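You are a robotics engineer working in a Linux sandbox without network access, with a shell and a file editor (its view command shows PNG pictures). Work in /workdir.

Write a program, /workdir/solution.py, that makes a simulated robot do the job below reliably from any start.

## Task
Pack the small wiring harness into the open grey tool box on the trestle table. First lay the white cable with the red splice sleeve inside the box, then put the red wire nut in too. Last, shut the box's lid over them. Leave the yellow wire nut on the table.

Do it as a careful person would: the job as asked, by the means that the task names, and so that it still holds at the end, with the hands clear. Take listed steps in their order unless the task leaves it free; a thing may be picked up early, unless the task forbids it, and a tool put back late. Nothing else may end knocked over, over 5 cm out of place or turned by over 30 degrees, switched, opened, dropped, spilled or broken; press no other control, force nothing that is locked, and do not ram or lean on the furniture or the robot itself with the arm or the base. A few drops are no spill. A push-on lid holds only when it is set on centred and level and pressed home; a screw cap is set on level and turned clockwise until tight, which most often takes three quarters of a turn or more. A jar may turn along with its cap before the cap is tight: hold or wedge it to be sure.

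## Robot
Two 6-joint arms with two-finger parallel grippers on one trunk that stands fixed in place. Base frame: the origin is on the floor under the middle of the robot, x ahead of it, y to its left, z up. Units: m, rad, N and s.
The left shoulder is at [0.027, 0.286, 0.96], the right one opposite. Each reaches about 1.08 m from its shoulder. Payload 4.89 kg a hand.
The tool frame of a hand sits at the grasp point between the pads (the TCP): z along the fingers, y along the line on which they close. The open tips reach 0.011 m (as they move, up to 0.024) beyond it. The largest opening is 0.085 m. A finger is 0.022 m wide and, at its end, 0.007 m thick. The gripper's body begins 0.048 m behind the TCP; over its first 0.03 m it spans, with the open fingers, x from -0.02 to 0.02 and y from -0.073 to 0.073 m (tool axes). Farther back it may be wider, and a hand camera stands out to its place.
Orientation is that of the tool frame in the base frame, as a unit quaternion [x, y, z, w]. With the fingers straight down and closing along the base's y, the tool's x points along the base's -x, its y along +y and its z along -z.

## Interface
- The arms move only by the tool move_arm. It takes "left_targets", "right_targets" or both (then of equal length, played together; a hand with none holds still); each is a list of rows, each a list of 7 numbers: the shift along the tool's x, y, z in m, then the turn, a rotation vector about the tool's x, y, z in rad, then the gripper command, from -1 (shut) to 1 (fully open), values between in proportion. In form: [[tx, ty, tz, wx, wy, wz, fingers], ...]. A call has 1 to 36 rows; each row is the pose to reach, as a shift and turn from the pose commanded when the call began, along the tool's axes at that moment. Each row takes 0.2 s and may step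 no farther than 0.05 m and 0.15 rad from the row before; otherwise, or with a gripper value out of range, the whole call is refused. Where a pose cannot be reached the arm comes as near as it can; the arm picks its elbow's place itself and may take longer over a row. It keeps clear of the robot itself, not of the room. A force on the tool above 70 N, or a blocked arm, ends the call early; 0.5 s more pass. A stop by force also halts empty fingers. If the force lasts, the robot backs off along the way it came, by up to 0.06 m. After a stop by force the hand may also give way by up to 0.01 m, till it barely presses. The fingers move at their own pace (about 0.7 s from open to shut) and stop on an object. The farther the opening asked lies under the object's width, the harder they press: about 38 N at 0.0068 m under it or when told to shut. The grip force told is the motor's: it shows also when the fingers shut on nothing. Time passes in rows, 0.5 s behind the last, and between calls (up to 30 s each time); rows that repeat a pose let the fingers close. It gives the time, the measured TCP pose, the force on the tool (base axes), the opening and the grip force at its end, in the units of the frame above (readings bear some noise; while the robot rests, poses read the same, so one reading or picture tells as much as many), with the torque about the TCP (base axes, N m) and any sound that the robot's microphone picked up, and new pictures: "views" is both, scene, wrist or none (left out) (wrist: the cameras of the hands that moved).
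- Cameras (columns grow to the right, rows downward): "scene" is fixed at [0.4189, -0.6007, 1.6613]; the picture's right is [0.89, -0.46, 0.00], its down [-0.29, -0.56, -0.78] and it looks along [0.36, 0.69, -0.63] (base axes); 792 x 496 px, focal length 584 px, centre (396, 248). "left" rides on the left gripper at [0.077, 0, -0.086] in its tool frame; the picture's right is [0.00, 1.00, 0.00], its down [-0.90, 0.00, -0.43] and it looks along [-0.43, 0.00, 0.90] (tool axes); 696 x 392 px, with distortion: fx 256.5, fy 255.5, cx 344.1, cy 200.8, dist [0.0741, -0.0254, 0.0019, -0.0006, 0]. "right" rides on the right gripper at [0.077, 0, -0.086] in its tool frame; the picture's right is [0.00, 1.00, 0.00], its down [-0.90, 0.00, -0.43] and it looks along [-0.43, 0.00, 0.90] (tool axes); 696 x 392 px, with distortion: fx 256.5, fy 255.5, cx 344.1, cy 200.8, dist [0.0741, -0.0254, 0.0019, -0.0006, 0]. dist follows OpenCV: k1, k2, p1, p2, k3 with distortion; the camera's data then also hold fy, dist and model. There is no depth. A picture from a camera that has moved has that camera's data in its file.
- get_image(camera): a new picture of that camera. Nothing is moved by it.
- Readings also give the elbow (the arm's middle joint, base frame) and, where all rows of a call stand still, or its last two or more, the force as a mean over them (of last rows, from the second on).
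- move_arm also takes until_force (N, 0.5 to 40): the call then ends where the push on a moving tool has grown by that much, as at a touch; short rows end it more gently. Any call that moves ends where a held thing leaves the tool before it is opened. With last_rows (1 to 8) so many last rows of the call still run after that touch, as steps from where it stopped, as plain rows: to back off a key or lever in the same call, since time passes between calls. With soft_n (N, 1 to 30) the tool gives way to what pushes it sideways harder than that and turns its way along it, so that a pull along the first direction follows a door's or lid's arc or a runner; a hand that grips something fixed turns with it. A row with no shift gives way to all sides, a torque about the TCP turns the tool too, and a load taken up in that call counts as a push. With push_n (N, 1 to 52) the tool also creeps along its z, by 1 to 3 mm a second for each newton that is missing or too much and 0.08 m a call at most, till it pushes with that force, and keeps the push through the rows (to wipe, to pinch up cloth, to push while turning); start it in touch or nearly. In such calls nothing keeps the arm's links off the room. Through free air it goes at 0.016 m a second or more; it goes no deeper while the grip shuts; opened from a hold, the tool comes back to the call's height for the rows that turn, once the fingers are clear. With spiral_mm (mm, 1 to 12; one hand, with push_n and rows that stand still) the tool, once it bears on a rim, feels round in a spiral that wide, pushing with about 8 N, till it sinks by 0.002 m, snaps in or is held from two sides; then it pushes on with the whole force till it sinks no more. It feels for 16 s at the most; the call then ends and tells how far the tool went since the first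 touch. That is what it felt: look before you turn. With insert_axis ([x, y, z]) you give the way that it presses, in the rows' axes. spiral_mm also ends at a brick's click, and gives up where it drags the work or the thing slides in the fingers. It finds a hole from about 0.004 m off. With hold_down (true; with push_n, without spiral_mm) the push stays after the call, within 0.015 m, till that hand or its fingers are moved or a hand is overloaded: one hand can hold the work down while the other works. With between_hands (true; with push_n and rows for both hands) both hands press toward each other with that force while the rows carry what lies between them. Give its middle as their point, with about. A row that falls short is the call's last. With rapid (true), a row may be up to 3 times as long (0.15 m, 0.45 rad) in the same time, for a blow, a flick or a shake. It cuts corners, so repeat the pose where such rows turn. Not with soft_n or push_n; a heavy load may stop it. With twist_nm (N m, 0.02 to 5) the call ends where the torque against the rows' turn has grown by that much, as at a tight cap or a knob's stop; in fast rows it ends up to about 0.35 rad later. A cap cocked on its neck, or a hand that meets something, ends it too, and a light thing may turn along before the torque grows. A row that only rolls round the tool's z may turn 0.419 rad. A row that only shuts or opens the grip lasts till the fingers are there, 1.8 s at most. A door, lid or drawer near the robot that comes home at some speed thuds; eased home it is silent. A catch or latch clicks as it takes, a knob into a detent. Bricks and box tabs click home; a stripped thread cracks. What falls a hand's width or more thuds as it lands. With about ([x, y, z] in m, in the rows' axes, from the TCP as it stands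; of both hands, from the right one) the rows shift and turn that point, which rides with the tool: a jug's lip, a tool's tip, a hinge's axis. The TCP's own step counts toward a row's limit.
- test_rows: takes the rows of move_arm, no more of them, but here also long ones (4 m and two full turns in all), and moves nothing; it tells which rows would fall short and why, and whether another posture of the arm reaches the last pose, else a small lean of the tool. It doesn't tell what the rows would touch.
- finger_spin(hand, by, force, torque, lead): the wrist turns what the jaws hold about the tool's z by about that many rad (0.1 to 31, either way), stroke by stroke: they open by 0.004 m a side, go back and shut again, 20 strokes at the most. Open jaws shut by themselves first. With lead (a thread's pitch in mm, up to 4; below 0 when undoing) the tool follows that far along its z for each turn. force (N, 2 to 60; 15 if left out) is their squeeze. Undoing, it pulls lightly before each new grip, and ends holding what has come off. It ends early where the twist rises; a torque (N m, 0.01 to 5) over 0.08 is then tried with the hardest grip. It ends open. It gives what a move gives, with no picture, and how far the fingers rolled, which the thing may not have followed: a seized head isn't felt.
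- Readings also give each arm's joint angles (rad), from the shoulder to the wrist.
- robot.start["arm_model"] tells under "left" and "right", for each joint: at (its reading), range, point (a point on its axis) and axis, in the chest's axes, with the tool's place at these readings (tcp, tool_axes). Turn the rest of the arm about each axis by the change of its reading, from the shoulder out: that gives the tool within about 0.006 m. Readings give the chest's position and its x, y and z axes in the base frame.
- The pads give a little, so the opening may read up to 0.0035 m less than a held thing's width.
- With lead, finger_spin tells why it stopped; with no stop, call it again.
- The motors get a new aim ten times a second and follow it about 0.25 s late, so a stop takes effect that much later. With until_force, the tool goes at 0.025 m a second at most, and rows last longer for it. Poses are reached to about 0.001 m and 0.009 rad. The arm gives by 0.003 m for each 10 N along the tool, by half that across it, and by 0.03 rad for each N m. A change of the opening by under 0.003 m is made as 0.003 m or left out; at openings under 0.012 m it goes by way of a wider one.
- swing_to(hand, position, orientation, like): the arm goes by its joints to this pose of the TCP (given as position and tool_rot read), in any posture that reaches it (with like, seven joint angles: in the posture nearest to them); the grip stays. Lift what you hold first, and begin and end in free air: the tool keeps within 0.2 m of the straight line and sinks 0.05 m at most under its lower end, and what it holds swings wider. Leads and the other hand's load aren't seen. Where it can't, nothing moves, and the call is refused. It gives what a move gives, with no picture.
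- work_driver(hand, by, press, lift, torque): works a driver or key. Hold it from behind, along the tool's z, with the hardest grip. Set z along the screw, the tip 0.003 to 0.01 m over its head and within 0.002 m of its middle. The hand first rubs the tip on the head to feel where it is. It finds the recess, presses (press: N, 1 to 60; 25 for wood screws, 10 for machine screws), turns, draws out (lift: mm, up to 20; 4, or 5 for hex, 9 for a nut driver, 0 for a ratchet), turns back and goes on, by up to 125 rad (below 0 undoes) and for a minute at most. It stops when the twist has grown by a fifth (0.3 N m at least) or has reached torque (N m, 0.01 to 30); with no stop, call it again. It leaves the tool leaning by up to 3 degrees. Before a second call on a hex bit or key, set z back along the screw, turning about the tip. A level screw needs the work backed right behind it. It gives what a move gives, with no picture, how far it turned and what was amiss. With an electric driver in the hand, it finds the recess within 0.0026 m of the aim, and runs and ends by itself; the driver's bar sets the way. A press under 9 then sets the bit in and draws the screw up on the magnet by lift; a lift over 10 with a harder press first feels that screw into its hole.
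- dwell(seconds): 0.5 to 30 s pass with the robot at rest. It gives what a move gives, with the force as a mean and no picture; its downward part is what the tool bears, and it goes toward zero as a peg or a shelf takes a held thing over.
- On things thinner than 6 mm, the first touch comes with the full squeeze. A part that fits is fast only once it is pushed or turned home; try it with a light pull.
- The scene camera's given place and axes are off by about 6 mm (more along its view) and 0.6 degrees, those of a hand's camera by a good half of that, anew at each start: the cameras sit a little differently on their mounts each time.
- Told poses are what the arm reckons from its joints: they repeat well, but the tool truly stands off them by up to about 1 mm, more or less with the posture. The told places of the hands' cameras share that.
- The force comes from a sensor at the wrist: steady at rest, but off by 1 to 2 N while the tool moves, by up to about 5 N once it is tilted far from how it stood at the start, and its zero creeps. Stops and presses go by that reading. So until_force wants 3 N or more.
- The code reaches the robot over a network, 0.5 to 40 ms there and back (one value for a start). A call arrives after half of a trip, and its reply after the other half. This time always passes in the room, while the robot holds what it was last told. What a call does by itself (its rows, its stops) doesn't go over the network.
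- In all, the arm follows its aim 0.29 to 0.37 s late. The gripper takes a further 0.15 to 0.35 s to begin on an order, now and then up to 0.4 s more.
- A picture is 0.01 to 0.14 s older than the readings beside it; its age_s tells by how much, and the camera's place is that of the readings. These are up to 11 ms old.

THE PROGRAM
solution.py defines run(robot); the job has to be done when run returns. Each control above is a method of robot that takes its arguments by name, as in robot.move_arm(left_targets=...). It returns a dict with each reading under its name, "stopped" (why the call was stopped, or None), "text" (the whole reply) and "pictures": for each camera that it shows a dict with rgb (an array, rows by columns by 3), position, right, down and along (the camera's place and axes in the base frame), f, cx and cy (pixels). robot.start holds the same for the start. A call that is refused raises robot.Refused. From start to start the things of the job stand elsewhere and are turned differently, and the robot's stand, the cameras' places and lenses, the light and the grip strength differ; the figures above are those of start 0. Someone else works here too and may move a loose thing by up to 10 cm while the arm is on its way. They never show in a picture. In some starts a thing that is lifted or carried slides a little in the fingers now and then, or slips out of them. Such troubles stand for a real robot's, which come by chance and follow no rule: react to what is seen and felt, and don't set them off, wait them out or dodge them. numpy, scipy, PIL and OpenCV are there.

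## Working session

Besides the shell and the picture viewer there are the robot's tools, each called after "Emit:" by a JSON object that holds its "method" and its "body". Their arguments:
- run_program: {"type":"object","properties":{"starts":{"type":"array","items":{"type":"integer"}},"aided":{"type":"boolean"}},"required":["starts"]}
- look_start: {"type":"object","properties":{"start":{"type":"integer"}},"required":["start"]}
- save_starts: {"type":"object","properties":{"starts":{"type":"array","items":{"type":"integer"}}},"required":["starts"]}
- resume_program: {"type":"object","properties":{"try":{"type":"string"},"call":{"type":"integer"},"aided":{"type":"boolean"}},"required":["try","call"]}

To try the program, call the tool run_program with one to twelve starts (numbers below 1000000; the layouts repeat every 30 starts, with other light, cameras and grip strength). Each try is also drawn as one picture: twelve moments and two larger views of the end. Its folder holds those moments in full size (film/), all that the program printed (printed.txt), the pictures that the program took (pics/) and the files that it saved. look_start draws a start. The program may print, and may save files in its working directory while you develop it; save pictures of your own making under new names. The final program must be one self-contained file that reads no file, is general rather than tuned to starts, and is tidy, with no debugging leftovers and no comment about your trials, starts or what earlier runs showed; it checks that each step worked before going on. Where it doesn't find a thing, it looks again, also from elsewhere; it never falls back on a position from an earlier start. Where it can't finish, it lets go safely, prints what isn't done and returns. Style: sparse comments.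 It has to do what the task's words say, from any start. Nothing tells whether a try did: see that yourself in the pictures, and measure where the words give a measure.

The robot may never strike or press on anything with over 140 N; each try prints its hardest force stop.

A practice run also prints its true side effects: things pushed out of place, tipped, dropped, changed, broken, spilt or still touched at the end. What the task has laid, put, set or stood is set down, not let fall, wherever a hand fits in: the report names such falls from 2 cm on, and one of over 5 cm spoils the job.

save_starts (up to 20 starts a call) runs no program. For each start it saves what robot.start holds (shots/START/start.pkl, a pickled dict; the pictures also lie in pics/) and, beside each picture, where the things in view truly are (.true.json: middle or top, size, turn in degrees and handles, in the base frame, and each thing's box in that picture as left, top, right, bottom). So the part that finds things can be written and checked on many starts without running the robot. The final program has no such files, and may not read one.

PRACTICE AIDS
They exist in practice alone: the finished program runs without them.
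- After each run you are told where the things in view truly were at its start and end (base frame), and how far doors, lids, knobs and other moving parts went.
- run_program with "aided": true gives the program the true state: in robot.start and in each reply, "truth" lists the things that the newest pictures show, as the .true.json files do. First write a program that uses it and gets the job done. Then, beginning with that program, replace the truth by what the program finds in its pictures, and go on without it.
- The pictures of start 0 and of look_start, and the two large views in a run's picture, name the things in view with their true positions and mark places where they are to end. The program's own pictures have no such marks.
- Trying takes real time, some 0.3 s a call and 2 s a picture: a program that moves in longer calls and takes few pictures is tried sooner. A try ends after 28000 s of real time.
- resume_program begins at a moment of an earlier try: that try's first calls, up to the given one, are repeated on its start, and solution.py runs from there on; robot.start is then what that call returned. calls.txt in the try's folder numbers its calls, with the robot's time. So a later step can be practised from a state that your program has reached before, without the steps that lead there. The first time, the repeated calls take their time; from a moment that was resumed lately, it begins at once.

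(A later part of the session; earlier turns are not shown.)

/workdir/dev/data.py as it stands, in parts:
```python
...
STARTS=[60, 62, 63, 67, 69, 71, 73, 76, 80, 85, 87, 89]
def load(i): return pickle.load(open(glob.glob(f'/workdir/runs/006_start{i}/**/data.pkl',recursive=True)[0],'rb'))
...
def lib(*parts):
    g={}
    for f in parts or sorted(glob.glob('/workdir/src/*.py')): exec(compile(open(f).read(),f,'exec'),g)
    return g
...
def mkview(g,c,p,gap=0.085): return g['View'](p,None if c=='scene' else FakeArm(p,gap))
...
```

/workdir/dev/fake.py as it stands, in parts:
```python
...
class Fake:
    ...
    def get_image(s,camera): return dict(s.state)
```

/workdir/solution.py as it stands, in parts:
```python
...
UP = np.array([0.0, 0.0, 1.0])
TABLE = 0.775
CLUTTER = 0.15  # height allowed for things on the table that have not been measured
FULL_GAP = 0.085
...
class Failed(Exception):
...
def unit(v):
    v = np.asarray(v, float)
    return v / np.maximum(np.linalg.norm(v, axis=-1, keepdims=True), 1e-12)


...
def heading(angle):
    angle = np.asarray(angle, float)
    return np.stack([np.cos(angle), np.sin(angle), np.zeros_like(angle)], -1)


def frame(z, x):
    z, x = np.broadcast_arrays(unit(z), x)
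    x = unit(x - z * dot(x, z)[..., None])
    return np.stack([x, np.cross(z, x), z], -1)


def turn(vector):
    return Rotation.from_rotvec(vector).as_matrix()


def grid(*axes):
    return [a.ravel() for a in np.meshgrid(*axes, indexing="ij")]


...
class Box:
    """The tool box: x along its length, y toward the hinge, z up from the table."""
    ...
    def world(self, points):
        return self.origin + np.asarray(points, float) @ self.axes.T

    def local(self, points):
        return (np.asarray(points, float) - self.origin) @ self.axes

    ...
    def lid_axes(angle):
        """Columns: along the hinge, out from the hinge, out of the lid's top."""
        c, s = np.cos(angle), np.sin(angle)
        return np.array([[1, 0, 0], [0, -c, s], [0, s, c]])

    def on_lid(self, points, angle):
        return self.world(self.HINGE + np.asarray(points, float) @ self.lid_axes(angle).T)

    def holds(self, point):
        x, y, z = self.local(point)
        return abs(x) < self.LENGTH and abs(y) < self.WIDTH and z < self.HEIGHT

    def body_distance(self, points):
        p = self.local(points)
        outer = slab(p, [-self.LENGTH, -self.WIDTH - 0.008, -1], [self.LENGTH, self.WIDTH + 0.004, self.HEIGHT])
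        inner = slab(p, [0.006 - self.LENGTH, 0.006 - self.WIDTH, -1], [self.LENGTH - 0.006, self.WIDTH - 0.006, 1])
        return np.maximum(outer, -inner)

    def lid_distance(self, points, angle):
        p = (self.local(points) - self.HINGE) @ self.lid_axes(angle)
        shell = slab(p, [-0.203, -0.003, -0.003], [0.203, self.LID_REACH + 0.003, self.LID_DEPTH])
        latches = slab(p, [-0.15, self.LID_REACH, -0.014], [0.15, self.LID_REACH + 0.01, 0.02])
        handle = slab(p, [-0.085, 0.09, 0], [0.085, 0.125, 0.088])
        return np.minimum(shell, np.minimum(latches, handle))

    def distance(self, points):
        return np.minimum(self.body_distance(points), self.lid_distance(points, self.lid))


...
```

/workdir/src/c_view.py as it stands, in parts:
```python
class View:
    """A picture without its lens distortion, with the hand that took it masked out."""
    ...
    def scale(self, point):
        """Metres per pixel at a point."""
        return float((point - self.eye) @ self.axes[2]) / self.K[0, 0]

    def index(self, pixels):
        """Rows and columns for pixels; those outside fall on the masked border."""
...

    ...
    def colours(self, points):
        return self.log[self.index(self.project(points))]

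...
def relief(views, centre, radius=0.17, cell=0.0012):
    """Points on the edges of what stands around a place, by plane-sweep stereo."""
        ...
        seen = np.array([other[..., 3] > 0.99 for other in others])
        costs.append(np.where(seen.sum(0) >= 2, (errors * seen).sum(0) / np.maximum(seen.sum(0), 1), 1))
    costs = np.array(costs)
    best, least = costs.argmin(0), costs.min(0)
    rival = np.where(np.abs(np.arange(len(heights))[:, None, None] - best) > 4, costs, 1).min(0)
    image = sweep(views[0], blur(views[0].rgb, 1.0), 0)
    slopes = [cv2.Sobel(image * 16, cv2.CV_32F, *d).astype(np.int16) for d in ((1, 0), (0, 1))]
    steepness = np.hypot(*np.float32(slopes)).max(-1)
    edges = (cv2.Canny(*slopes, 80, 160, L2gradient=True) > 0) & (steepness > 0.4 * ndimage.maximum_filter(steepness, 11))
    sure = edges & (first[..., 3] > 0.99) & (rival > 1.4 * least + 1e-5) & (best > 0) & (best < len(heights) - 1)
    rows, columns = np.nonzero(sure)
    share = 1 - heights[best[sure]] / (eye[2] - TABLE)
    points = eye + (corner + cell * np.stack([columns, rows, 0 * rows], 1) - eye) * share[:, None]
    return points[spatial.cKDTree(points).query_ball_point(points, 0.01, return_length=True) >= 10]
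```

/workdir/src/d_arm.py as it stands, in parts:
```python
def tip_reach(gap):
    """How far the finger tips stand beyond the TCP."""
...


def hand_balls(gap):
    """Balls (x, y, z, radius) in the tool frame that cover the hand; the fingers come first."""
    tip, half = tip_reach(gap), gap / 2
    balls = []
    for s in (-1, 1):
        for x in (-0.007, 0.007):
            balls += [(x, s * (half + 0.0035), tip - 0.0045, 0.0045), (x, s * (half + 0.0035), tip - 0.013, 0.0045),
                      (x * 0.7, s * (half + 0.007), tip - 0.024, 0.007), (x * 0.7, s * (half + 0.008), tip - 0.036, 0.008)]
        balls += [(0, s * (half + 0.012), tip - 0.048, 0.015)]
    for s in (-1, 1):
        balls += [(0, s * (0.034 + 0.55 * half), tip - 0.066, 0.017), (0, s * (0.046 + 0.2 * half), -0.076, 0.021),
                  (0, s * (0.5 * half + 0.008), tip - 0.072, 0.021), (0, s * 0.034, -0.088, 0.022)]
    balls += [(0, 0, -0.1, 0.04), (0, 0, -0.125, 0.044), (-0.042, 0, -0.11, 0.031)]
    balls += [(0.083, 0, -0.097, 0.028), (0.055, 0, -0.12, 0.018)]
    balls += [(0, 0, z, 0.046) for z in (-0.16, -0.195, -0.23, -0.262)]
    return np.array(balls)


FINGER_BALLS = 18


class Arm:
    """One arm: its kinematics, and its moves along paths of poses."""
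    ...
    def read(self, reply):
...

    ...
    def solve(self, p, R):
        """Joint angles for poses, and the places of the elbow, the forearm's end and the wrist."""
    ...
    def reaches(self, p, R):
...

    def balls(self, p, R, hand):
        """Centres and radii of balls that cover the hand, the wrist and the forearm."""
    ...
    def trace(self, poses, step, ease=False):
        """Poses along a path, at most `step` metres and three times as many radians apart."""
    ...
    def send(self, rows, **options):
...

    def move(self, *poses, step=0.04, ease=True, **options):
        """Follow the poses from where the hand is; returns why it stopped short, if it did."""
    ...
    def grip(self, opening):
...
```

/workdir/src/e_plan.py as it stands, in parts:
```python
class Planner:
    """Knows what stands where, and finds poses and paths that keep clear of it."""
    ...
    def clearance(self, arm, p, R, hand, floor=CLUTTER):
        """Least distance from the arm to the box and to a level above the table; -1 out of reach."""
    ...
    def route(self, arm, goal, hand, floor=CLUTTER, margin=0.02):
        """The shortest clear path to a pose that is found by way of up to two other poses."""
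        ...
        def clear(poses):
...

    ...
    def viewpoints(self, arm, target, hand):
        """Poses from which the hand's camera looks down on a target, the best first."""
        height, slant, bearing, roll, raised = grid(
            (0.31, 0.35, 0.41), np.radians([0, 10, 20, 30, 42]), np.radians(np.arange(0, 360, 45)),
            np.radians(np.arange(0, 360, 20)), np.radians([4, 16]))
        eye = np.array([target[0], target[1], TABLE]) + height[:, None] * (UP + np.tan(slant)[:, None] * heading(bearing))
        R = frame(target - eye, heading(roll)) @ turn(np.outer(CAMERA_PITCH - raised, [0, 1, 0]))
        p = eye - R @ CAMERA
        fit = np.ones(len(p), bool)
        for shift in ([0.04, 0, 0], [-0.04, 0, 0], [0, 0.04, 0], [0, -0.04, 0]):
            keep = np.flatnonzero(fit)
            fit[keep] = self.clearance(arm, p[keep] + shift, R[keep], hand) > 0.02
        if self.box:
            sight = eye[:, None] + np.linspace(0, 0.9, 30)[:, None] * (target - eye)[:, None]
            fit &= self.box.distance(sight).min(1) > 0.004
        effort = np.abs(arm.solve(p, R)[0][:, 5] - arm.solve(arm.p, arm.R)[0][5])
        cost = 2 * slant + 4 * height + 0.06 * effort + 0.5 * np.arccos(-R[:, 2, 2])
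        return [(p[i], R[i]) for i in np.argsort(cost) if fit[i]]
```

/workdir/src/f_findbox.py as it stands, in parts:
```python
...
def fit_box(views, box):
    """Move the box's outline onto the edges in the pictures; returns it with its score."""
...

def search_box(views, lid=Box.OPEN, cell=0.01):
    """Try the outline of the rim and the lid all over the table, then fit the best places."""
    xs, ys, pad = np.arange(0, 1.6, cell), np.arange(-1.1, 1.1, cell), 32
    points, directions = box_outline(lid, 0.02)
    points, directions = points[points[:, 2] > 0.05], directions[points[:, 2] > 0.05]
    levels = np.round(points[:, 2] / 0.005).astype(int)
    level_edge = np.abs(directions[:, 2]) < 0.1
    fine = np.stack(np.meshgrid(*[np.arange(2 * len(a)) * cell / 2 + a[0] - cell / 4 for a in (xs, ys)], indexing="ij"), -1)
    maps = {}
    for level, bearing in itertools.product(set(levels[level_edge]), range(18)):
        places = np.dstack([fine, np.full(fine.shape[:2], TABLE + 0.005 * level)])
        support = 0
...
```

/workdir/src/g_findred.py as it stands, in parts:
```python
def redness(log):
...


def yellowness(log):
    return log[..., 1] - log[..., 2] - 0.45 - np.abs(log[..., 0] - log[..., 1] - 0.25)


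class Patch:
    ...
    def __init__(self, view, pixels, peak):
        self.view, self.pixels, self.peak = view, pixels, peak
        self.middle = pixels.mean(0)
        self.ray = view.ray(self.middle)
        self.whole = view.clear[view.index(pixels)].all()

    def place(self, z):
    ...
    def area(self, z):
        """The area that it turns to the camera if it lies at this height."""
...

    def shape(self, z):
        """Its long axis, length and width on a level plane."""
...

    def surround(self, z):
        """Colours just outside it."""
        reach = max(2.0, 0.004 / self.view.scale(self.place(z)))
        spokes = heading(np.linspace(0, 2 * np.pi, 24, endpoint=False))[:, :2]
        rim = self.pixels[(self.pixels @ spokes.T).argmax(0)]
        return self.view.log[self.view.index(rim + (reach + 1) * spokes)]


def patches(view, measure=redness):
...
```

View /workdir/view/a.png

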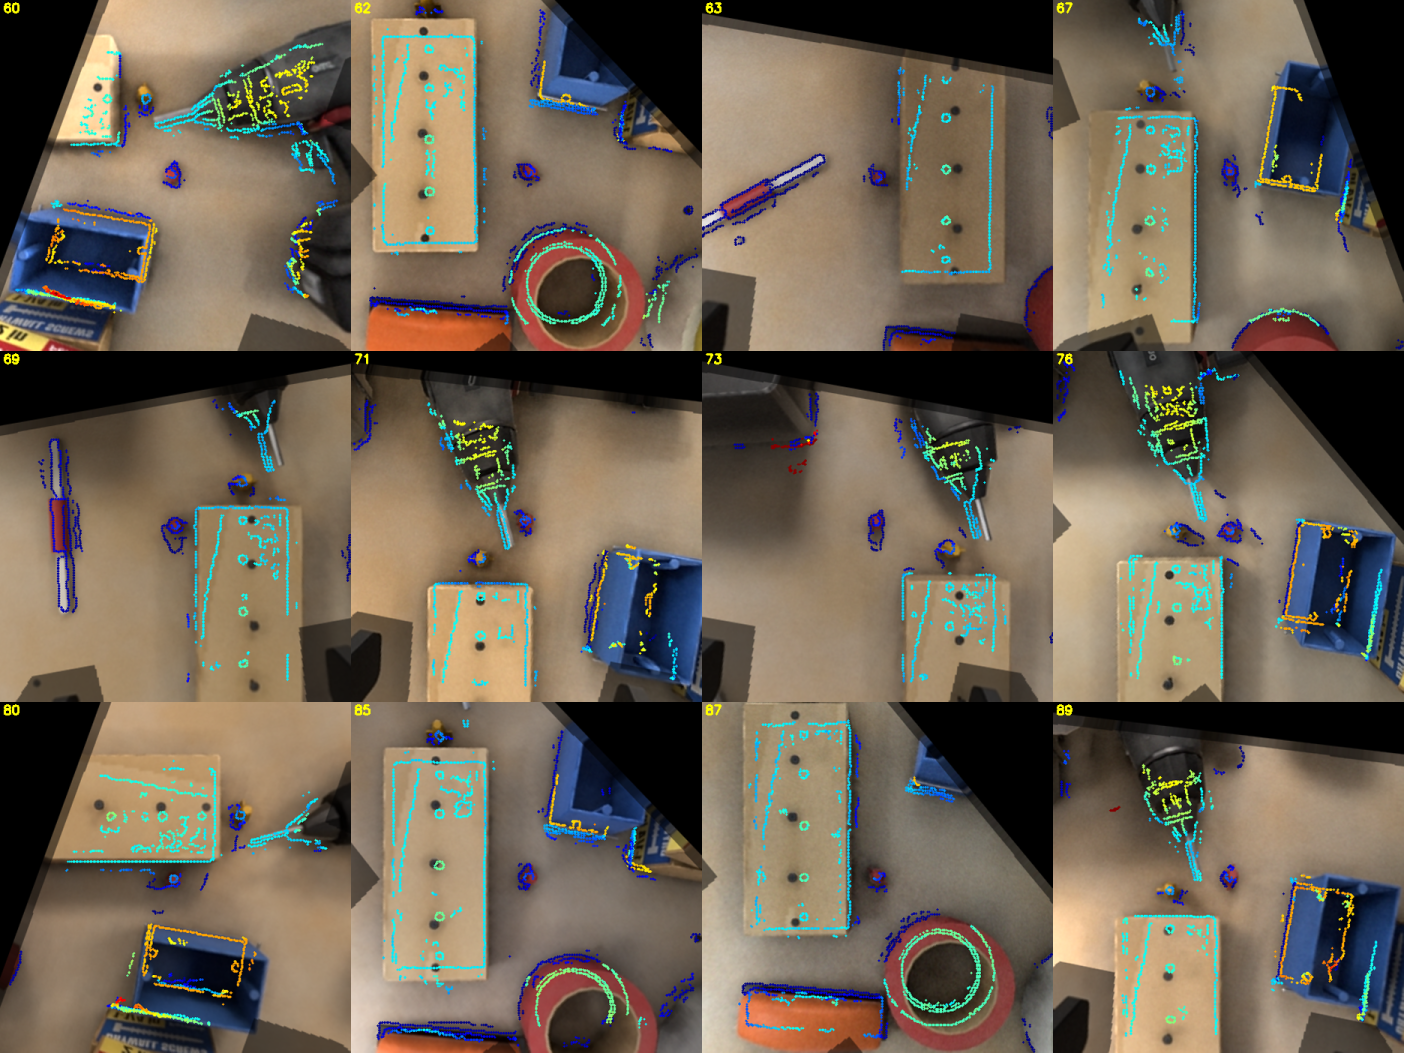

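```bash
cd /workdir && sed -i 's/cv2.Canny(\*slopes, 80, 160/cv2.Canny(*slopes, 50, 100/' src/c_view.py && python3 - <<'E'
s=open('src/f_findbox.py').read()
s=s.replace('''def search_box(views, lid=Box.OPEN, cell=0.01):
    """Try the outline of the rim and the lid all over the table, then fit the best places."""
    xs, ys, pad = np.arange(0, 1.6, cell), np.arange(-1.1, 1.1, cell), 32
''','''def search_box(views, middle=(0.8, 0), span=(0.48, 0.78), lid=Box.OPEN, cell=0.01, pad=32):
    """Try the outline of the rim and the lid all over a region, then fit the best places."""
    xs, ys = (np.arange(m - s - pad * cell, m + s + pad * cell, cell) for m, s in zip(middle, span))
''')
open('src/f_findbox.py','w').write(s)

s=open('src/g_findred.py').read()
s=s.replace('''log[..., 1] - log[..., 2] - 0.45 - np.abs(log[..., 0] - log[..., 1] - 0.25)''','''log[..., 1] - log[..., 2] - 0.2 - np.maximum(np.abs(log[..., 0] - log[..., 1] - 0.3) - 0.1, 0)''')
s=s.replace('''    def surround(self, z):
        """Colours just outside it."""
        reach = max(2.0, 0.004 / self.view.scale(self.place(z)))
        spokes = heading(np.linspace(0, 2 * np.pi, 24, endpoint=False))[:, :2]
        rim = self.pixels[(self.pixels @ spokes.T).argmax(0)]
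        return self.view.log[self.view.index(rim + (reach + 1) * spokes)]
''','''    def alone(self, z, on_wood):
        """The share of its outline that borders on a plain ground."""
        reach = max(2.0, 0.004 / self.view.scale(self.place(z)))
        spokes = heading(np.linspace(0, 2 * np.pi, 24, endpoint=False))[:, :2]
        rim = self.pixels[(self.pixels @ spokes.T).argmax(0)]
        around = self.view.log[self.view.index(rim + (reach + 1) * spokes)]
        own = np.median(self.view.log[self.view.index(self.pixels)], 0)
        wood = (around[:, 0] - around[:, 2] > 0.12) & (around[:, 1] - own[1] > 0.35)
        return ((redness(around) < 0.25) & (wood | (not on_wood))).mean()

    def white_ends(self, z):
        """How much whiter than its sides the line of its long axis is, beyond each end."""
        axis, ends = self.shape(z)[0], []
        for s in (-1, 1):
            line = self.place(z) + s * np.linspace(0.038, 0.078, 10)[:, None] * axis
            middle, left, right = (self.view.colours(line + d * np.cross(UP, axis))[:, 2] for d in (0, 0.014, -0.014))
            ends.append(np.median(middle - np.maximum(left, right)))
        return ends
''')
s=s.replace('''        self.whole = view.clear[view.index(pixels)].all()
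''','')
s+='''def within(value, low, high, slack):
    """1 inside a range, fading to 0 at `slack` outside it."""
    return float(np.clip(1 - max(low - value, value - high, 0) / slack, 0, 1))


class Cable:
    name, half_length, radius, mark, opening, gaps = "the cable", 0.08, 0.006, 0.007, 0.036, (0.004, 0.02)

    @staticmethod
    def rate(patch, z, on_wood):
        _, length, width = patch.shape(z)
        return (within(length, 0.044, 0.056, 0.03) * within(width, 0.013, 0.023, 0.008)
                * within(max(patch.white_ends(z)), 0.25, 9, 0.22) * within(patch.peak, 0.8, 9, 0.4))


class Nut:
    name, half_length, radius, mark, opening, gaps = "the red wire nut", 0.0, 0.012, 0.007, 0.036, (0.004, 0.03)

    @staticmethod
    def rate(patch, z, on_wood):
        _, length, width = patch.shape(z)
        return (within(patch.area(z), 1.2e-4, 3.6e-4, 1.2e-4) * within(length, 0, 0.038, 0.012) * within(width, 0.008, 0.018, 0.005)
                * within(patch.peak, 0.8, 9, 0.4) * within(patch.alone(z, on_wood), 0.75, 1, 0.6))


def sightings(item, view, box):
    """The patches of a picture that may be the item: (rating, place, patch)."""
    found = []
    for patch in patches(view):
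        inside = box.holds(patch.place(TABLE + 0.013))
        z = TABLE + item.mark + Box.FLOOR * inside
        rating = item.rate(patch, z, not inside)
        if rating > 0.05:
            found.append((rating, patch.place(z), patch))
    return found


def best_near(item, view, box, point, reach):
    """The likeliest sighting whose line of sight passes near a point, or None."""
    near = [(rating / (1 + miss / reach), place, patch) for rating, place, patch in sightings(item, view, box)
            for miss in [np.linalg.norm(np.cross(point - view.eye, patch.ray))] if miss < reach and rating > 0.25]
    return max(near, key=lambda sighting: sighting[0])[1:] if near else None


def triangulate(marks, height=None):
    """The point that the patches show, the camera's shift on its mount, and the worst miss."""
    across = [np.eye(3) - np.outer(patch.ray, patch.ray) for patch in marks]
    rows = np.array([a @ np.hstack([np.eye(3), -patch.view.axes.T]) for a, patch in zip(across, marks)])
    sides = np.array([a @ patch.view.eye for a, patch in zip(across, marks)])
    trust = np.array([0, 0, 0.3 if height else 0, 0.15, 0.15, 0.15])
    fit = np.linalg.lstsq(np.vstack([*rows, np.diag(trust)]), np.r_[sides.ravel(), trust * [0, 0, height or 0, 0, 0, 0]], rcond=None)[0]
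    return fit[:3], fit[3:], np.linalg.norm(rows @ fit - sides, axis=1).max()


class Target:
    """An item as measured from close by, with the outlines of what stands around it."""

    def __init__(self, item, marks, box):
        self.item = item
        self.centre, self.mount, self.miss = triangulate(marks)
        self.ground = TABLE + Box.FLOOR * box.holds(self.centre)
        if self.centre[2] < self.ground + 0.024:
            self.centre, self.mount, _ = triangulate(marks, self.ground + item.mark)
        else:
            self.ground = self.centre[2] - item.mark
        self.axis = marks[0].shape(self.centre[2])[0]
        self.clutter = np.zeros((0, 3))

    def offset(self, points):
        """Level distances from the item's middle line."""
        d = (points - self.centre) * [1, 1, 0]
        along = np.clip(d @ self.axis, -self.item.half_length, self.item.half_length)
        return np.linalg.norm(d - along[..., None] * self.axis, axis=-1)

    def survey(self, views):
        shift = self.mount @ views[0].axes
        points = relief(views, self.centre) + shift
        own = (self.offset(points) < self.item.radius + 0.006) & (points[:, 2] < self.ground + 2 * self.item.radius + 0.003)
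        tops = [points[~own & (points[:, 2] > self.ground + 0.008)]]
        for patch in patches(views[0], yellowness):
            if 0.4e-4 < patch.area(self.centre[2]) < 5e-4:
                rim = patch.place(TABLE + 0.012) + shift + 0.018 * heading(np.linspace(0, 2 * np.pi, 24))
                tops.append(rim + 0.02 * UP)
        self.clutter = np.concatenate(tops)


'''
open('src/g_findred.py','w').write(s)

s=open('src/d_arm.py').read()
s=s.replace('''FINGER_BALLS = 18


''','').replace("that cover the hand; the fingers come first.","that cover the hand.")
open('src/d_arm.py','w').write(s)

s=open('src/e_plan.py').read()
s=s.replace("np.radians([4, 16])","np.radians([0, 12])")
s=s.replace('''        fit = np.ones(len(p), bool)
''','''        fit = np.abs(eye[:, 1]) < max(0.45, abs(target[1]) + 0.01)
''')
s=s.rstrip('\n')+'''

    def room(self, arm, p, R, hand, tops):
        """Clearance at close quarters, to the box and to columns under points; the larger parts want more."""
        centres, radii = arm.balls(p, R, hand)
        large = radii > 0.0125
        room = np.minimum(self.box.distance(centres), np.where(large, centres[..., 2] - TABLE, 1))
        if len(tops):
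            columns = np.concatenate([tops - drop * UP for drop in np.arange(0, CLUTTER, 0.004)])
            columns = np.unique(np.round(columns[columns[:, 2] > TABLE] / 0.0015), axis=0) * 0.0015
            room = np.minimum(room, spatial.cKDTree(columns).query(centres, distance_upper_bound=0.08)[0])
        room = room - radii
        return np.where(arm.reaches(p, R), np.where(large & (room > 0), 0.6 * room, room).min(-1), -1)

    def grasps(self, arm, target):
        """Grasp poses that can be approached along the fingers: (position, orientation, room), the best first."""
        item, long = target.item, target.item.half_length > 0
        bearing = np.arctan2(target.axis[1], target.axis[0])
        yaw, pitch, tilt, aside = grid(
            bearing + np.radians(np.arange(0, 360, 180 if long else 15)), np.radians([0, -10, 10, -20, 20, -30, 30, -42, 42]),
            np.radians([0, -10, 10] if long else [0, -10, 10, -20, 20]), [0, -0.02, 0.02] if long else [0, -0.004, 0.004])
        R = frame(-UP, heading(yaw)) @ turn(np.outer(pitch, [0, 1, 0])) @ turn(np.outer(tilt, [1, 0, 0]))
        corner = 0.011 * np.abs(R[:, 2, 0]) + (item.opening / 2 + 0.007) * np.abs(R[:, 2, 1])
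        p = target.centre + aside[:, None] * R[..., 0]
        p = p + R[..., 2] * ((target.ground + 0.002 + corner - p[:, 2]) / R[:, 2, 2] - tip_reach(0))[:, None]
        cost = (0.012 * np.abs(pitch) + (0.05 if long else 0.02) * np.abs(tilt) + 0.002 * np.sign(np.abs(aside))
                + 0.003 * np.sin(yaw - bearing) ** 2 + 0.0004 * np.abs(arm.solve(p, R)[0][:, 5]))
        keep = arm.reaches(p, R) & arm.reaches(self.above(p, R, -R[..., 2]), R)
        p, R, cost = p[keep], R[keep], cost[keep]
        way = p + np.array([0, 0.015, 0.04, 0.08, 0.13, 0.19])[:, None, None] * -R[..., 2]
        room = self.room(arm, way, np.broadcast_to(R, (len(way), *R.shape)), hand_balls(item.opening), target.clutter).min(0)
        order = np.argsort(cost - np.minimum(room, 0.012) - np.minimum(room, 0.004))
        return [(p[i], R[i], room[i]) for i in order if room[i] > -0.004]

    @staticmethod
    def above(p, R, direction):
        """Where a line from a low pose has cleared the clutter."""
        return p + direction * ((TABLE + CLUTTER + 0.05 - p[..., 2]) / direction[..., 2])[..., None]

    def seats(self, arm, target, grasp, hand, taken):
        """Poses that set a held item on the box's floor as it lay, clear of the points taken, the best first."""
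        long = target.item.half_length > 0
        square = self.box.pose[2] - np.arctan2(target.axis[1], target.axis[0])
        x, y, swing = grid(np.arange(-0.12, 0.121, 0.03), np.arange(-0.04, 0.041, 0.02),
                           square + np.radians(np.add.outer([0, 180], [0, -15, 15]).ravel() if long else np.arange(0, 360, 20)))
        swings = turn(np.outer(swing, UP))
        centre = self.box.world(np.column_stack([x, y, np.full(len(x), Box.FLOOR + target.item.mark)]))
        p, R = centre + swings @ (grasp[0] - target.centre), swings @ grasp[1]
        way = p + np.linspace(0, 1, 6)[:, None, None] * (self.above(p, R, UP) - p)
        room = self.room(arm, way, np.broadcast_to(R, (len(way), *R.shape)), hand, taken).min(0)
        effort = np.abs(arm.solve(p, R)[0][:, 5] - arm.solve(*grasp[:2])[0][5])
        order = np.argsort(0.002 * effort + 0.02 * np.linalg.norm(p - grasp[0], axis=1) - np.minimum(room, 0.035))
        return [(p[i], R[i], centre[i], swings[i] @ target.axis) for i in order if room[i] > 0.006]

    def lid_sweeps(self, arm):
        """Paths on which the shut fingers tip the lid from behind and follow it down: (cost, poses), the best first."""
        box, hand = self.box, hand_balls(0)
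        along, first, last, roll = grid(np.arange(-0.15, 0.151, 0.05), np.radians([0, 12, 24, 32, 40]), np.radians([0, 15]),
                                        np.radians(np.arange(0, 360, 30)))
        angles = np.r_[Box.OPEN + np.radians(8), np.linspace(Box.OPEN, np.radians(10), 14)]
        room, poses = np.ones(len(along)), []
        for angle in angles:
            _, out, normal = (box.axes @ box.lid_axes(angle)).T
            corner = box.on_lid(np.outer(along, [1, 0, 0]) + [0, Box.LID_REACH, Box.LID_DEPTH], angle)
            lean = last + (first - last) * np.clip((angle - 0.2) / 1.2, 0, 1)
            z = unit(np.tan(lean)[:, None] * unit((corner - arm.base) * [1, 1, 0]) - UP)
            inward = np.where((z @ normal > 0)[:, None], z, -out)
            tip = corner + 0.03 * inward + 0.01 * unit(normal - (inward @ normal)[:, None] * inward)
            p, R = tip - tip_reach(0) * z, frame(z, heading(roll))
            centres, radii = arm.balls(p, R, hand)
            near = np.minimum(box.lid_distance(centres, min(angle, Box.OPEN)), box.body_distance(centres)) - radii
            room = np.minimum(room, np.where(arm.reaches(p, R), near[:, radii > 0.016].min(1), -1))
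            poses.append((p, R))
        entry = poses[0][0] - 0.08 * poses[0][1][..., 2], poses[0][1]
        seat = poses[-1][0] - 0.06 * UP, poses[-1][1]
        rolls = np.array([arm.solve(*pose)[0][:, 5] for pose in [entry] + poses])
        fit = (room > 0.004) & (self.clearance(arm, *entry, hand) > 0.008) & arm.reaches(*seat) & (np.abs(np.diff(rolls, axis=0)) < 1).all(0)
        cost = 0.1 * np.abs(along) + 0.01 * first + 0.04 * last + 0.001 * np.abs(rolls[0]) - np.minimum(room, 0.02)
        return [(cost[i], [(p[i], R[i]) for p, R in [entry] + poses]) for i in np.argsort(cost) if fit[i]]


'''
open('src/e_plan.py','w').write(s)
E
cat > src/h_job.py <<'E'
class Job:
    def __init__(self, robot):
        self.robot, self.sounds, self.plan = robot, [], Planner()
        self.arms = [Arm(robot, name, self.sounds) for name in ("left", "right")]
        self.views = [View(robot.start["pictures"][arm.name], arm) for arm in self.arms]
        self.packed = {}
        self.held = None

    def look(self, arm=None):
        camera = arm.name if arm else "scene"
        reply = self.robot.get_image(camera=camera)
        (arm or self.arms[0]).read(reply)
        self.views.append(View(reply["pictures"][camera], arm))
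        return self.views[-1]

    def go(self, arm, goals, hand):
        """Move to the first of the goals to which there is a clear path; returns that goal, or None."""
        for goal in goals[:8]:
            path = self.plan.route(arm, goal[:2], hand)
            if path:
                stopped = arm.move(*path)
                return goal if not stopped and np.linalg.norm(arm.p - goal[0]) < 0.01 else None
        return None

    def park(self, arm):
        rest = np.array([0.35, 0.38 * arm.side, 1.28]), frame(-UP, [-1, 0, 0])
        if np.linalg.norm(arm.p - rest[0]) > 0.02:
            self.go(arm, [rest], hand_balls(arm.gap))

    def use(self, arm):
        self.park(self.arms[arm is self.arms[0]])

    def find_box(self):
        """Look from high above, from new places as long as the box is in doubt."""
        for x, y, lean in ((0.64, 0.2, -0.1), (0.7, 0.3, 0.2), (0.5, 0.15, 0.3)):
            for arm in self.arms:
                arm.move((np.array([x, y * arm.side, 1.24]), frame([lean, 0, -1], [-1, 0, 0])))
                self.look(arm)
            close = list(self.views)
            fits = search_box(close + [self.look()])
            box, score = fits[0]
            rivals = [s for other, s in fits if np.linalg.norm(other.world([0, 0.1, 0]) - box.world([0, 0.1, 0])) > 0.05]
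            if score > 0.27 and score > max(rivals, default=0) + 0.03:
                self.plan.box = fit_box(close, box)[0]
                return
        raise Failed("the tool box was not found")

    def check_box(self, views):
        """Follow the box if it has been moved; returns whether it has."""
        known = self.plan.box
        old_score = fit_box(views, known)[1]
        for box, score in search_box(views, known.origin[:2], (0.14, 0.14)):
            if box.axes[:, 0] @ known.axes[:, 0] > 0.5 and score > max(old_score - 0.001, 0.25):
                ends = [[Box.LENGTH, 0, 0], [-Box.LENGTH, 0, 0]]
                if np.linalg.norm(box.world(ends) - known.world(ends), axis=1).max() < 0.022:
                    break
                self.plan.box = box
                return True
        return False

    def look_at(self, place):
        """Bring a hand's camera over a place; returns the arm and its other viewpoints."""
        for arm in self.arms if place[1] > -0.15 else self.arms[::-1]:
            viewpoints = self.plan.viewpoints(arm, place, hand_balls(FULL_GAP))
            if viewpoints:
                self.use(arm)
                arm.opening = FULL_GAP
                if self.go(arm, viewpoints, hand_balls(FULL_GAP)):
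                    return arm, viewpoints
        return None, []

    def measure(self, item, place):
        """Look at a place from close by; returns the arm and the item's measures if it is there."""
        arm, viewpoints = self.look_at(place)
        first = arm and best_near(item, self.look(arm), self.plan.box, place, 0.045)
        if not first:
            return None
        (place, mark), p, R = first, arm.p, arm.R
        views = [mark.view]
        for shift in ([0.04, 0, 0], [0, 0.04, 0], [-0.04, 0, 0], [0, -0.04, 0]):
            arm.move((p + shift, R))
            views.append(self.look(arm))
        # Seen with the hand turned about, the error of the camera's mount changes sides and cancels.
        turned = [pose for pose in viewpoints[:200] if pose[1][:, 1] @ R[:, 1] < -0.3]
        extra = [self.look(arm)] if self.go(arm, turned, hand_balls(FULL_GAP)) else []
        seen = [best_near(item, view, self.plan.box, place, 0.025) for view in views + extra]
        marks = [sighting[1] for sighting in seen if sighting]
        if len(marks) < 4 or not seen[-1]:
            return None
        target = Target(item, marks, self.plan.box)
        if target.miss > 0.004 or target.centre[2] < TABLE - 0.02:
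            return None
        target.survey(views)
        return arm, target

    def locate(self, item, hint):
        """Examine the likeliest places first, then the rest of the table."""
        sweep = [np.array([x, y, TABLE]) for x in (0.7, 0.95, 0.45) for y in (0.2, -0.1, 0.42, -0.4)]
        seen, visited = [], []
        for _ in range(20):
            seen += [sightings(item, view, self.plan.box) for view in self.views[len(seen):]]
            places = [(0.1, place) for place in sweep] + [(9, hint)] * (hint is not None)
            for age, found in enumerate(reversed(seen)):
                for rating, place, patch in found:
                    support = sum(max([r for r, other, _ in view if np.linalg.norm(other - place) < 0.035], default=0) for view in seen)
                    if 0.15 < place[0] < 1.3 and abs(place[1]) < 0.8:
                        places.append((rating * np.sqrt(support) * 0.95 ** age, place))
            place = max(places, key=lambda option: option[0] * 0.02 ** sum(
                np.linalg.norm((option[1] - old)[:2]) < 0.035 for old in visited))[1]
            visited.append(place)
            measured = self.measure(item, place)
            if measured:
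                return measured
        raise Failed(item.name + " was not found")

    def lower(self, arm, p, R, force=6.0):
        """Approach a low pose with a guard on the force, the last centimetre slowly."""
        slow = p + 0.012 * unit(arm.p - p)
        return (arm.move((slow, R), step=0.02, ease=False, until_force=force)
                or arm.move((p, R), step=0.0015, ease=False, until_force=4.0))

    def holding(self, arm, item):
        return item.gaps[0] < arm.gap < item.gaps[1]

    def pick(self, arm, target):
        """Grasp and lift the item; returns the grasp and the hand's shape with its load, or None."""
        item, plan = target.item, self.plan
        line = target.centre + np.linspace(-1, 1, 15)[:, None] * item.half_length * target.axis
        for p, R, _ in plan.grasps(arm, target)[:40]:
            hand = np.vstack([hand_balls(item.opening), np.column_stack([(line - p) @ R, np.full(len(line), 0.012)])])
            if plan.seats(arm, target, (p, R), hand, self.taken(item)):
                break
        else:
            return None
        top = plan.above(p, R, -R[:, 2])
        arm.opening = item.opening
        if not self.go(arm, [(top, R)], hand_balls(arm.gap)):
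            return None
        if not arm.move((p - 0.055 * R[:, 2], R), step=0.02, ease=False, until_force=6.0):
            view = self.look(arm)
            view.eye = view.eye + target.mount @ view.axes
            if best_near(item, view, plan.box, target.centre, 0.007) and not self.lower(arm, p, R):
                arm.grip(0)
                if self.holding(arm, item):
                    self.held = arm, (p, R), hand
                    arm.move((top, R), step=0.02)
                    return (p, R), hand
                arm.grip(item.opening)
        arm.move((top, R), step=0.02)
        return None

    def taken(self, item):
        """Points over the other things that lie in the box."""
        return np.concatenate([np.zeros((0, 3))] + [line + 0.015 * UP for other, line in self.packed.items() if other is not item])

    def set_down(self, arm, item, p, R):
        """Lower the held item until it bears on something, and let go if that is at the pose's level."""
        top = arm.p
        for force in (6.0, 12.0):
            self.lower(arm, p - 0.003 * UP, R, force)
            low = arm.p[2] < p[2] + 0.012
            if low or not self.holding(arm, item):
                break
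        released = low and self.holding(arm, item)
        if released or not self.holding(arm, item):
            self.held = None
            arm.grip(item.opening)
        arm.move((top, R), step=0.02)
        return released

    def place(self, arm, target, grasp, hand):
        """Carry the item into the box; returns where it should now be."""
        item = target.item
        for attempt in range(4):
            seats = [(self.plan.above(p, R, UP), R, p, centre, axis)
                     for p, R, centre, axis in self.plan.seats(arm, target, grasp, hand, self.taken(item))]
            seat = self.holding(arm, item) and self.go(arm, seats[attempt:], hand)
            if not self.holding(arm, item):
                self.held = None
                return np.r_[arm.p[:2], TABLE], None
            if not self.check_box([self.look(arm), self.look()]) and seat:
                _, R, p, centre, axis = seat
                if self.set_down(arm, item, p, R):
                    return centre, axis
        raise Failed(item.name + " could not be set down in the box")

    def note(self, item, centre, axis):
        self.packed[item] = centre + np.linspace(-1, 1, 15)[:, None] * item.half_length * axis

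    def pack(self, item):
        hint = None
        for _ in range(8):
            arm, target = self.locate(item, hint)
            hint = target.centre
            if self.plan.box.holds(hint) and target.ground < TABLE + 0.02:
                return self.note(item, hint, target.axis)
            picked = self.pick(arm, target)
            if picked:
                hint, axis = self.place(arm, target, *picked)
                self.views = []
                seen = axis is not None and best_near(item, self.look(arm), self.plan.box, hint, 0.04)
                if seen and self.plan.box.holds(seen[0]):
                    return self.note(item, seen[0], axis)
        raise Failed(item.name + " could not be picked up")

    def lid_height(self, arm):
        """Feel for the lid under the finger tips; returns how far it stands above shut, or None."""
        shut = TABLE + Box.HINGE[2] + Box.LID_DEPTH + tip_reach(0) * -arm.R[2, 2] + 0.011 * np.hypot(*arm.R[:2, 2])
        free = arm.force[2]
        if not arm.shift((shut - 0.012 - arm.p[2]) * UP, step=0.0015, ease=False, until_force=3.0):
            return None
        return arm.p[2] - shut

    def shut_lid(self):
        for _ in range(3):
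            sweeps = [(cost, poses, arm) for arm in self.arms for cost, poses in self.plan.lid_sweeps(arm)[:4]]
            for _, poses, arm in sorted(sweeps, key=lambda sweep: sweep[0]):
                self.use(arm)
                arm.opening = 0
                if self.go(arm, poses[:1], hand_balls(0)):
                    break
            else:
                break
            if not arm.move(poses[1], step=0.02, until_force=6.0) and not arm.move(*poses[2:], step=0.03, ease=False, until_force=20.0):
                self.robot.dwell(seconds=1.0)
                for force in (15.0, 30.0, 50.0):
                    height = self.lid_height(arm)
                    if height is None or height < 0.003:
                        break
                    arm.send(np.zeros((8, 6)), push_n=force)
                    arm.shift(0.02 * UP)
                height = self.lid_height(arm) if height else None
                arm.shift(0.05 * UP)
                if height is not None and height < 0.003:
                    return
            arm.shift(-0.08 * arm.R[:, 2])
            self.park(arm)
            self.check_box([self.look(arm), self.look()])
        raise Failed("the lid could not be shut")

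    def finish(self):
        if self.held:
            arm, (p, R), hand = self.held
            if self.go(arm, [(self.plan.above(p, R, -R[:, 2]), R)], hand):
                self.lower(arm, p, R)
            arm.grip(0.036)
        for arm in self.arms:
            self.park(arm)


def run(robot):
    job = Job(robot)
    steps = [("find the tool box", job.find_box), ("lay the cable in the box", lambda: job.pack(Cable)),
             ("put the red wire nut in", lambda: job.pack(Nut)), ("shut the lid", job.shut_lid)]
    try:
        while steps:
            steps[0][1]()
            steps.pop(0)
    except (Failed, robot.Refused) as error:
        print(f"Not done: {', '.join(name for name, _ in steps)} ({error})")
    job.finish()
E
cat > dev/trace.py <<'E'


# ---- development tracing (not part of the final program) ----
import time as _time, pickle as _pickle
np.set_printoptions(precision=4, suppress=True, linewidth=200)
_S = {'truth': {}, 'depth': 0, 'robot': None, 't': 0}
def _note(reply):
    _S['t'] = reply.get('t', _S['t'])
    first = {}
    for t in reply.get('truth', []) or []: first.setdefault(t['name'], t)
    _S['truth'].update(first)
def _log(*a): print(f"[{_S['t']:6.1f}]", '  ' * _S['depth'], *a, flush=True)
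class _Spy:
    def __init__(s, r): s.r, s.start, s.Refused = r, r.start, r.Refused; _note(r.start)
    def __getattr__(s, n):
        def call(**k):
            reply = getattr(s.r, n)(**k); _note(reply)
            if n == 'move_arm':
                side = 'left' if 'left_targets' in k else 'right'
                extra = {a: b for a, b in k.items() if 'targets' not in a and a != 'views'}
                short = [l for l in reply['text'].splitlines() if 'short' in l or 'reach' in l]
                if reply['stopped'] or short or 'push_n' in extra: _log('.', side, extra, np.array(reply[side + '_position']), 'F', np.round(reply[side + '_wrist_force'], 1), 'gap', reply[side + '_finger_gap'], str(reply['stopped'])[:90], short)
            for l in reply['text'].splitlines():
                if l.startswith('heard'): _log('!!', l)
            return reply
        return call
def _wrap(cls, name, show):
    f = getattr(cls, name)
    def g(*a, **k):
        _S['depth'] += 1; t0 = _time.process_time()
        try: r = f(*a, **k)
        finally: _S['depth'] -= 1
        _log(name, f'({_time.process_time() - t0:.1f}s)', show(r, *a, **k)); return r
    setattr(cls, name, g)
def _true(item): return _S['truth'].get('wire nut' if item is Nut else 'sleeved cable splice')
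def _boxerr(box):
    b = _S['truth'].get('tool box'); s = f'{box.pose[:2]} {np.degrees(box.pose[2]):.1f}'
    return s + (f" err {(box.pose[:2] - b['centre'][:2]) * 1000} {(np.degrees(box.pose[2]) - b['yaw'] + 180) % 360 - 180:.1f}" if b else '')
def _meas(r, job, item, place):
    if not r: return f'{item.name} at {place}: none'
    t, tr = r[1], _true(item)
    return f"{item.name} {r[0].name} {t.centre} yaw {np.degrees(np.arctan2(t.axis[1], t.axis[0])):.0f} ground {t.ground:.3f} mount {(t.mount * 1000).round(1)} miss {t.miss * 1000:.1f} pts {len(t.clutter)}" + (f" ERR {((t.centre - tr['centre']) * 1000).round(1)}" if tr else '')
def _lean(R): return f'z {R[:, 2].round(2)} y {R[:, 1].round(2)}'
_wrap(Job, 'find_box', lambda r, j: _boxerr(j.plan.box))
_wrap(Job, 'check_box', lambda r, j, v: f'{r} ' + _boxerr(j.plan.box))
_wrap(Job, 'measure', _meas)
_wrap(Planner, 'grasps', lambda r, *a: f'{len(r)} ' + (f'{r[0][0]} {_lean(r[0][1])} room {r[0][2] * 1000:.1f}' if r else ''))
_wrap(Job, 'pick', lambda r, j, arm, t: f'{bool(r)} gap {arm.gap}')
_wrap(Job, 'set_down', lambda r, j, arm, item, p, *a: f'{r} at {p} local {j.plan.box.local(p)}')
_wrap(Job, 'pack', lambda r, j, item: f'{item.name} {j.plan.box.local(j.packed[item].mean(0))}')
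_wrap(Job, 'lid_height', lambda r, *a: r)
_wrap(Planner, 'lid_sweeps', lambda r, pl, arm: f'{arm.name} {len(r)} ' + (f'cost {r[0][0]:.4f} {pl.box.local(r[0][1][-1][0])} {_lean(r[0][1][0][1])}' if r else ''))
_wrap(Job, 'shut_lid', lambda r, *a: '')
_grip = Arm.grip
def _g(s, o):
    r = _grip(s, o); _log('grip', o, '->', s.gap, s.p, 'F', s.force.round(1)); return r
Arm.grip = _g
_go = Job.go
def _goo(s, arm, goals, hand):
    r = _go(s, arm, goals, hand)
    if r is None: _log('go FAILED', arm.name, len(goals), arm.p, goals[0][0] if goals else '')
    return r
Job.go = _goo
_run = run
def run(robot): _run(_Spy(robot)); _log('cpu', round(_time.process_time(), 1))
E
cat > build.sh <<'E'
#!/bin/sh
cd /workdir
if [ "$1" = final ]; then cat src/*.py > solution.py; else cat src/*.py dev/trace.py > solution.py; fi
python3 -c "import ast;ast.parse(open('solution.py').read())" && wc -l solution.py
E
chmod +x build.sh; ./build.sh
cat > dev/t_plan.py <<'E'
from data import *
import time
from fake import Fake
g=lib(); np.set_printoptions(precision=3,suppress=True,linewidth=200)
for i in STARTS:
    d=load(i); T=d['truth']; b=T['tool box']; P=g['Planner'](); P.box=g['Box'](*b['centre'][:2],np.radians(b['yaw']))
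    R=Fake(i%30); arms=[g['Arm'](R,n,[]) for n in ('left','right')]; arm=arms[0]
    for name,item in (('sleeved cable splice',g['Cable']),('wire nut',g['Nut'])):
        V=[mkview(g,c,p) for t,c,p in d['pics'] if t==name]; c=np.array(T[name]['centre'])
        t0=time.time()
        M=[g['best_near'](item,v,P.box,c,0.025) for v in V]; t=g['Target'](item,[m[1] for m in M if m],P.box); t.survey(V)
        t1=time.time(); G=P.grasps(arm,t); t2=time.time()
        p,Rr,room=G[0]; line=t.centre+np.linspace(-1,1,15)[:,None]*item.half_length*t.axis
        hand=np.vstack([g['hand_balls'](0.036),np.column_stack([(line-p)@Rr,np.full(15,0.012)])])
        S=P.seats(arm,t,(p,Rr),hand,np.zeros((0,3)))
        print(i,name[:4],sum(bool(m) for m in M),'err',((t.centre-c)*1000).round(1),len(G),'z',Rr[:,2].round(2),'y',Rr[:,1].round(2),'room %.1f'%(room*1000),'seats',len(S),P.box.local(S[0][2]) if S else '','t %.1f %.1f %.1f'%(t1-t0,t2-t1,time.time()-t2))
    for a in arms:
        t0=time.time(); W=P.lid_sweeps(a); print('   lid',a.name,len(W),(round(W[0][0],4),P.box.local(W[0][1][-1][0]),W[0][1][0][1][:,2],W[0][1][-1][1][:,2]) if W else '',round(time.time()-t0,1))
E
python3 dev/t_plan.py
```

```text
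1076 solution.py
60 slee 5 err [-2.5  0.8  2.9] 143 z [ 0.  0. -1.] y [1.   0.03 0.  ] room 2.5 seats 0  t 0.9 0.1 0.0
60 wire 5 err [-2.6 -0.9 -6. ] 1049 z [ 0.  0. -1.] y [0.98 0.18 0.  ] room 12.7 seats 0  t 0.8 2.2 0.1
   lid left 56 (np.float64(0.0052), array([-0.105, -0.054,  0.243]), array([ 0., -0., -1.]), array([ 0.206, -0.157, -0.966])) 0.2
   lid right 0  0.2
62 slee 5 err [-2.2  2.1  2. ] 86 z [ 0.  0. -1.] y [-0.97  0.25  0.  ] room 9.7 seats 0  t 0.7 0.0 0.0
62 wire 5 err [ 0.9 -3.2 -6.2] 504 z [ 0.34 -0.01 -0.94] y [0.02 1.   0.  ] room 10.9 seats 2 [0.06  0.04  0.013] t 0.9 0.5 0.1
   lid left 173 (np.float64(-0.0052), array([ 0.003, -0.053,  0.243]), array([ 0., -0., -1.]), array([ 0.205, -0.158, -0.966])) 0.2
   lid right 616 (np.float64(-0.0161), array([ 0.   , -0.058,  0.243]), array([ 0.,  0., -1.]), array([ 0.,  0., -1.])) 0.2
63 slee 5 err [ 1.4 -1.3  1.7] 114 z [ 0.  0. -1.] y [0.48 0.88 0.  ] room 21.7 seats 3 [-0.09   0.     0.013] t 0.7 0.0 0.0
63 wire 5 err [ 0.7  2.3 -6.9] 1561 z [ 0.  0. -1.] y [-0.08  1.    0.  ] room 11.3 seats 18 [-0.09   0.     0.013] t 0.8 0.4 0.1
   lid left 0  0.3
   lid right 0  0.2
67 slee 5 err [-2.8  1.1  2.5] 146 z [ 0.  0. -1.] y [0.82 0.57 0.  ] room 21.7 seats 27 [-0.03   0.     0.013] t 0.8 0.0 0.0
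67 wire 5 err [ 1.7 -3.6 -6.2] 420 z [ 0.17 -0.   -0.98] y [0. 1. 0.] room 10.1 seats 77 [-0.12   0.02   0.013] t 0.9 0.7 0.1
   lid left 0  0.2
   lid right 6 (np.float64(0.0011), array([ 0.   , -0.058,  0.243]), array([ 0.388,  0.121, -0.914]), array([ 0.,  0., -1.])) 0.3
69 slee 5 err [-1.6 -0.1  2. ] 106 z [ 0.  0. -1.] y [ 1.   -0.06  0.  ] room 21.7 seats 0  t 0.7 0.0 0.0
69 wire 5 err [ 0.2 -0.9 -6.6] 1116 z [ 0.17  0.02 -0.98] y [-0.12  0.99  0.  ] room 11.9 seats 0  t 0.8 0.6 0.1
   lid left 249 (np.float64(-0.0066), array([ 0.1  , -0.058,  0.243]), array([ 0., -0., -1.]), array([ 0., -0., -1.])) 0.2
   lid right 644 (np.float64(-0.0169), array([ 0.   , -0.058,  0.243]), array([ 0.,  0., -1.]), array([ 0.,  0., -1.])) 0.2
71 slee 5 err [-4.3  2.9  2.3] 106 z [ 0.  0. -1.] y [ 0.97 -0.24  0.  ] room 21.7 seats 27 [-0.03   0.     0.013] t 0.8 0.1 0.0
71 wire 5 err [-1.8 -3.9 -5.9] 230 z [ 0.04 -0.38 -0.93] y [ 0.36  0.87 -0.34] room 3.1 seats 67 [-0.03  -0.02   0.013] t 0.7 0.7 0.1
   lid left 0  0.3
   lid right 6 (np.float64(0.0011), array([ 0.   , -0.058,  0.243]), array([ 0.388,  0.121, -0.914]), array([ 0.,  0., -1.])) 0.2
73 slee 5 err [-4.7  0.7  2.3] 140 z [ 0.  0. -1.] y [-0.94  0.35  0.  ] room 21.7 seats 0  t 0.8 0.0 0.0
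73 wire 5 err [-0.5 -4.6 -6.7] 746 z [ 0.06 -0.16 -0.98] y [0.94 0.33 0.  ] room 10.2 seats 0  t 0.8 1.0 0.1
   lid left 199 (np.float64(-0.0055), array([ 0.004, -0.053,  0.243]), array([ 0., -0., -1.]), array([ 0.199, -0.166, -0.966])) 0.2
   lid right 632 (np.float64(-0.0165), array([ 0.   , -0.058,  0.243]), array([ 0.,  0., -1.]), array([ 0.,  0., -1.])) 0.2
76 slee 5 err [ 0.5 -3.8  2.6] 123 z [ 0.  0. -1.] y [0.61 0.79 0.  ] room 21.7 seats 36 [-0.03   0.     0.013] t 0.8 0.0 0.0
76 wire 5 err [ 1.6  3.8 -6.1] 267 z [ 0.17 -0.05 -0.98] y [0.31 0.95 0.  ] room 2.8 seats 91 [-0.06   0.02   0.013] t 0.9 0.8 0.1
   lid left 2 (np.float64(0.0164), array([-0.15 , -0.058,  0.243]), array([ 0.374, -0.159, -0.914]), array([ 0., -0., -1.])) 0.2
   lid right 6 (np.float64(0.0013), array([ 0.   , -0.058,  0.243]), array([ 0.382,  0.141, -0.914]), array([ 0.,  0., -1.])) 0.2
80 slee 5 err [-0.9  3.1  2.8] 72 z [ 0.  0. -1.] y [-0.97  0.22  0.  ] room 8.3 seats 9 [ 0.06  -0.     0.013] t 0.8 0.1 0.0
80 wire 5 err [-2.3  1.4 -5.4] 500 z [ 0.  0. -1.] y [-0.99  0.16  0.  ] room 1.2 seats 23 [ 0.06  -0.     0.013] t 0.8 2.1 0.1
   lid left 0  0.2
   lid right 69 (np.float64(0.0009), array([ 0.15 , -0.058,  0.243]), array([ 0.,  0., -1.]), array([ 0.,  0., -1.])) 0.2
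85 slee 5 err [-2.  -0.8  2.4] 124 z [ 0.  0. -1.] y [0.45 0.89 0.  ] room 21.7 seats 0  t 0.8 0.0 0.0
85 wire 5 err [ 0.8 -0.6 -5.8] 386 z [ 0.34 -0.03 -0.94] y [0.08 1.   0.  ] room 10.1 seats 7 [0.12  0.02  0.013] t 0.9 0.6 0.1
   lid left 276 (np.float64(-0.0065), array([ 0.1  , -0.058,  0.243]), array([ 0., -0., -1.]), array([ 0., -0., -1.])) 0.2
   lid right 558 (np.float64(-0.0166), array([ 0.   , -0.058,  0.243]), array([ 0.,  0., -1.]), array([ 0.,  0., -1.])) 0.2
87 slee 5 err [-0.2  0.7  2.2] 141 z [ 0.  0. -1.] y [-0.89  0.46  0.  ] room 21.7 seats 0  t 0.8 0.0 0.0
87 wire 5 err [ 0.2 -1.2 -6.4] 277 z [ 0.17  0.   -0.98] y [-0.02  1.    0.  ] room 6.7 seats 0  t 1.0 0.6 0.1
   lid left 68 (np.float64(0.0042), array([ 0.104, -0.053,  0.243]), array([ 0., -0., -1.]), array([ 0.198, -0.166, -0.966])) 0.3
   lid right 679 (np.float64(-0.017), array([ 0.   , -0.058,  0.243]), array([ 0.,  0., -1.]), array([ 0.,  0., -1.])) 0.3
89 slee 5 err [-0.1 -0.5  3. ] 132 z [ 0.  0. -1.] y [0.37 0.93 0.  ] room 21.7 seats 36 [-0.03  -0.     0.013] t 0.9 0.0 0.0
89 wire 5 err [ 0.2  0.9 -5.6] 267 z [ 0.15 -0.09 -0.98] y [0.5  0.87 0.  ] room 3.7 seats 106 [-0.03  -0.     0.013] t 0.7 1.1 0.1
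   lid left 2 (np.float64(0.0175), array([-0.15 , -0.058,  0.243]), array([ 0.379, -0.149, -0.914]), array([ 0., -0., -1.])) 0.3
   lid right 4 (np.float64(0.0005), array([ 0.   , -0.058,  0.243]), array([ 0.378,  0.151, -0.914]), array([ 0.,  0., -1.])) 0.2
```

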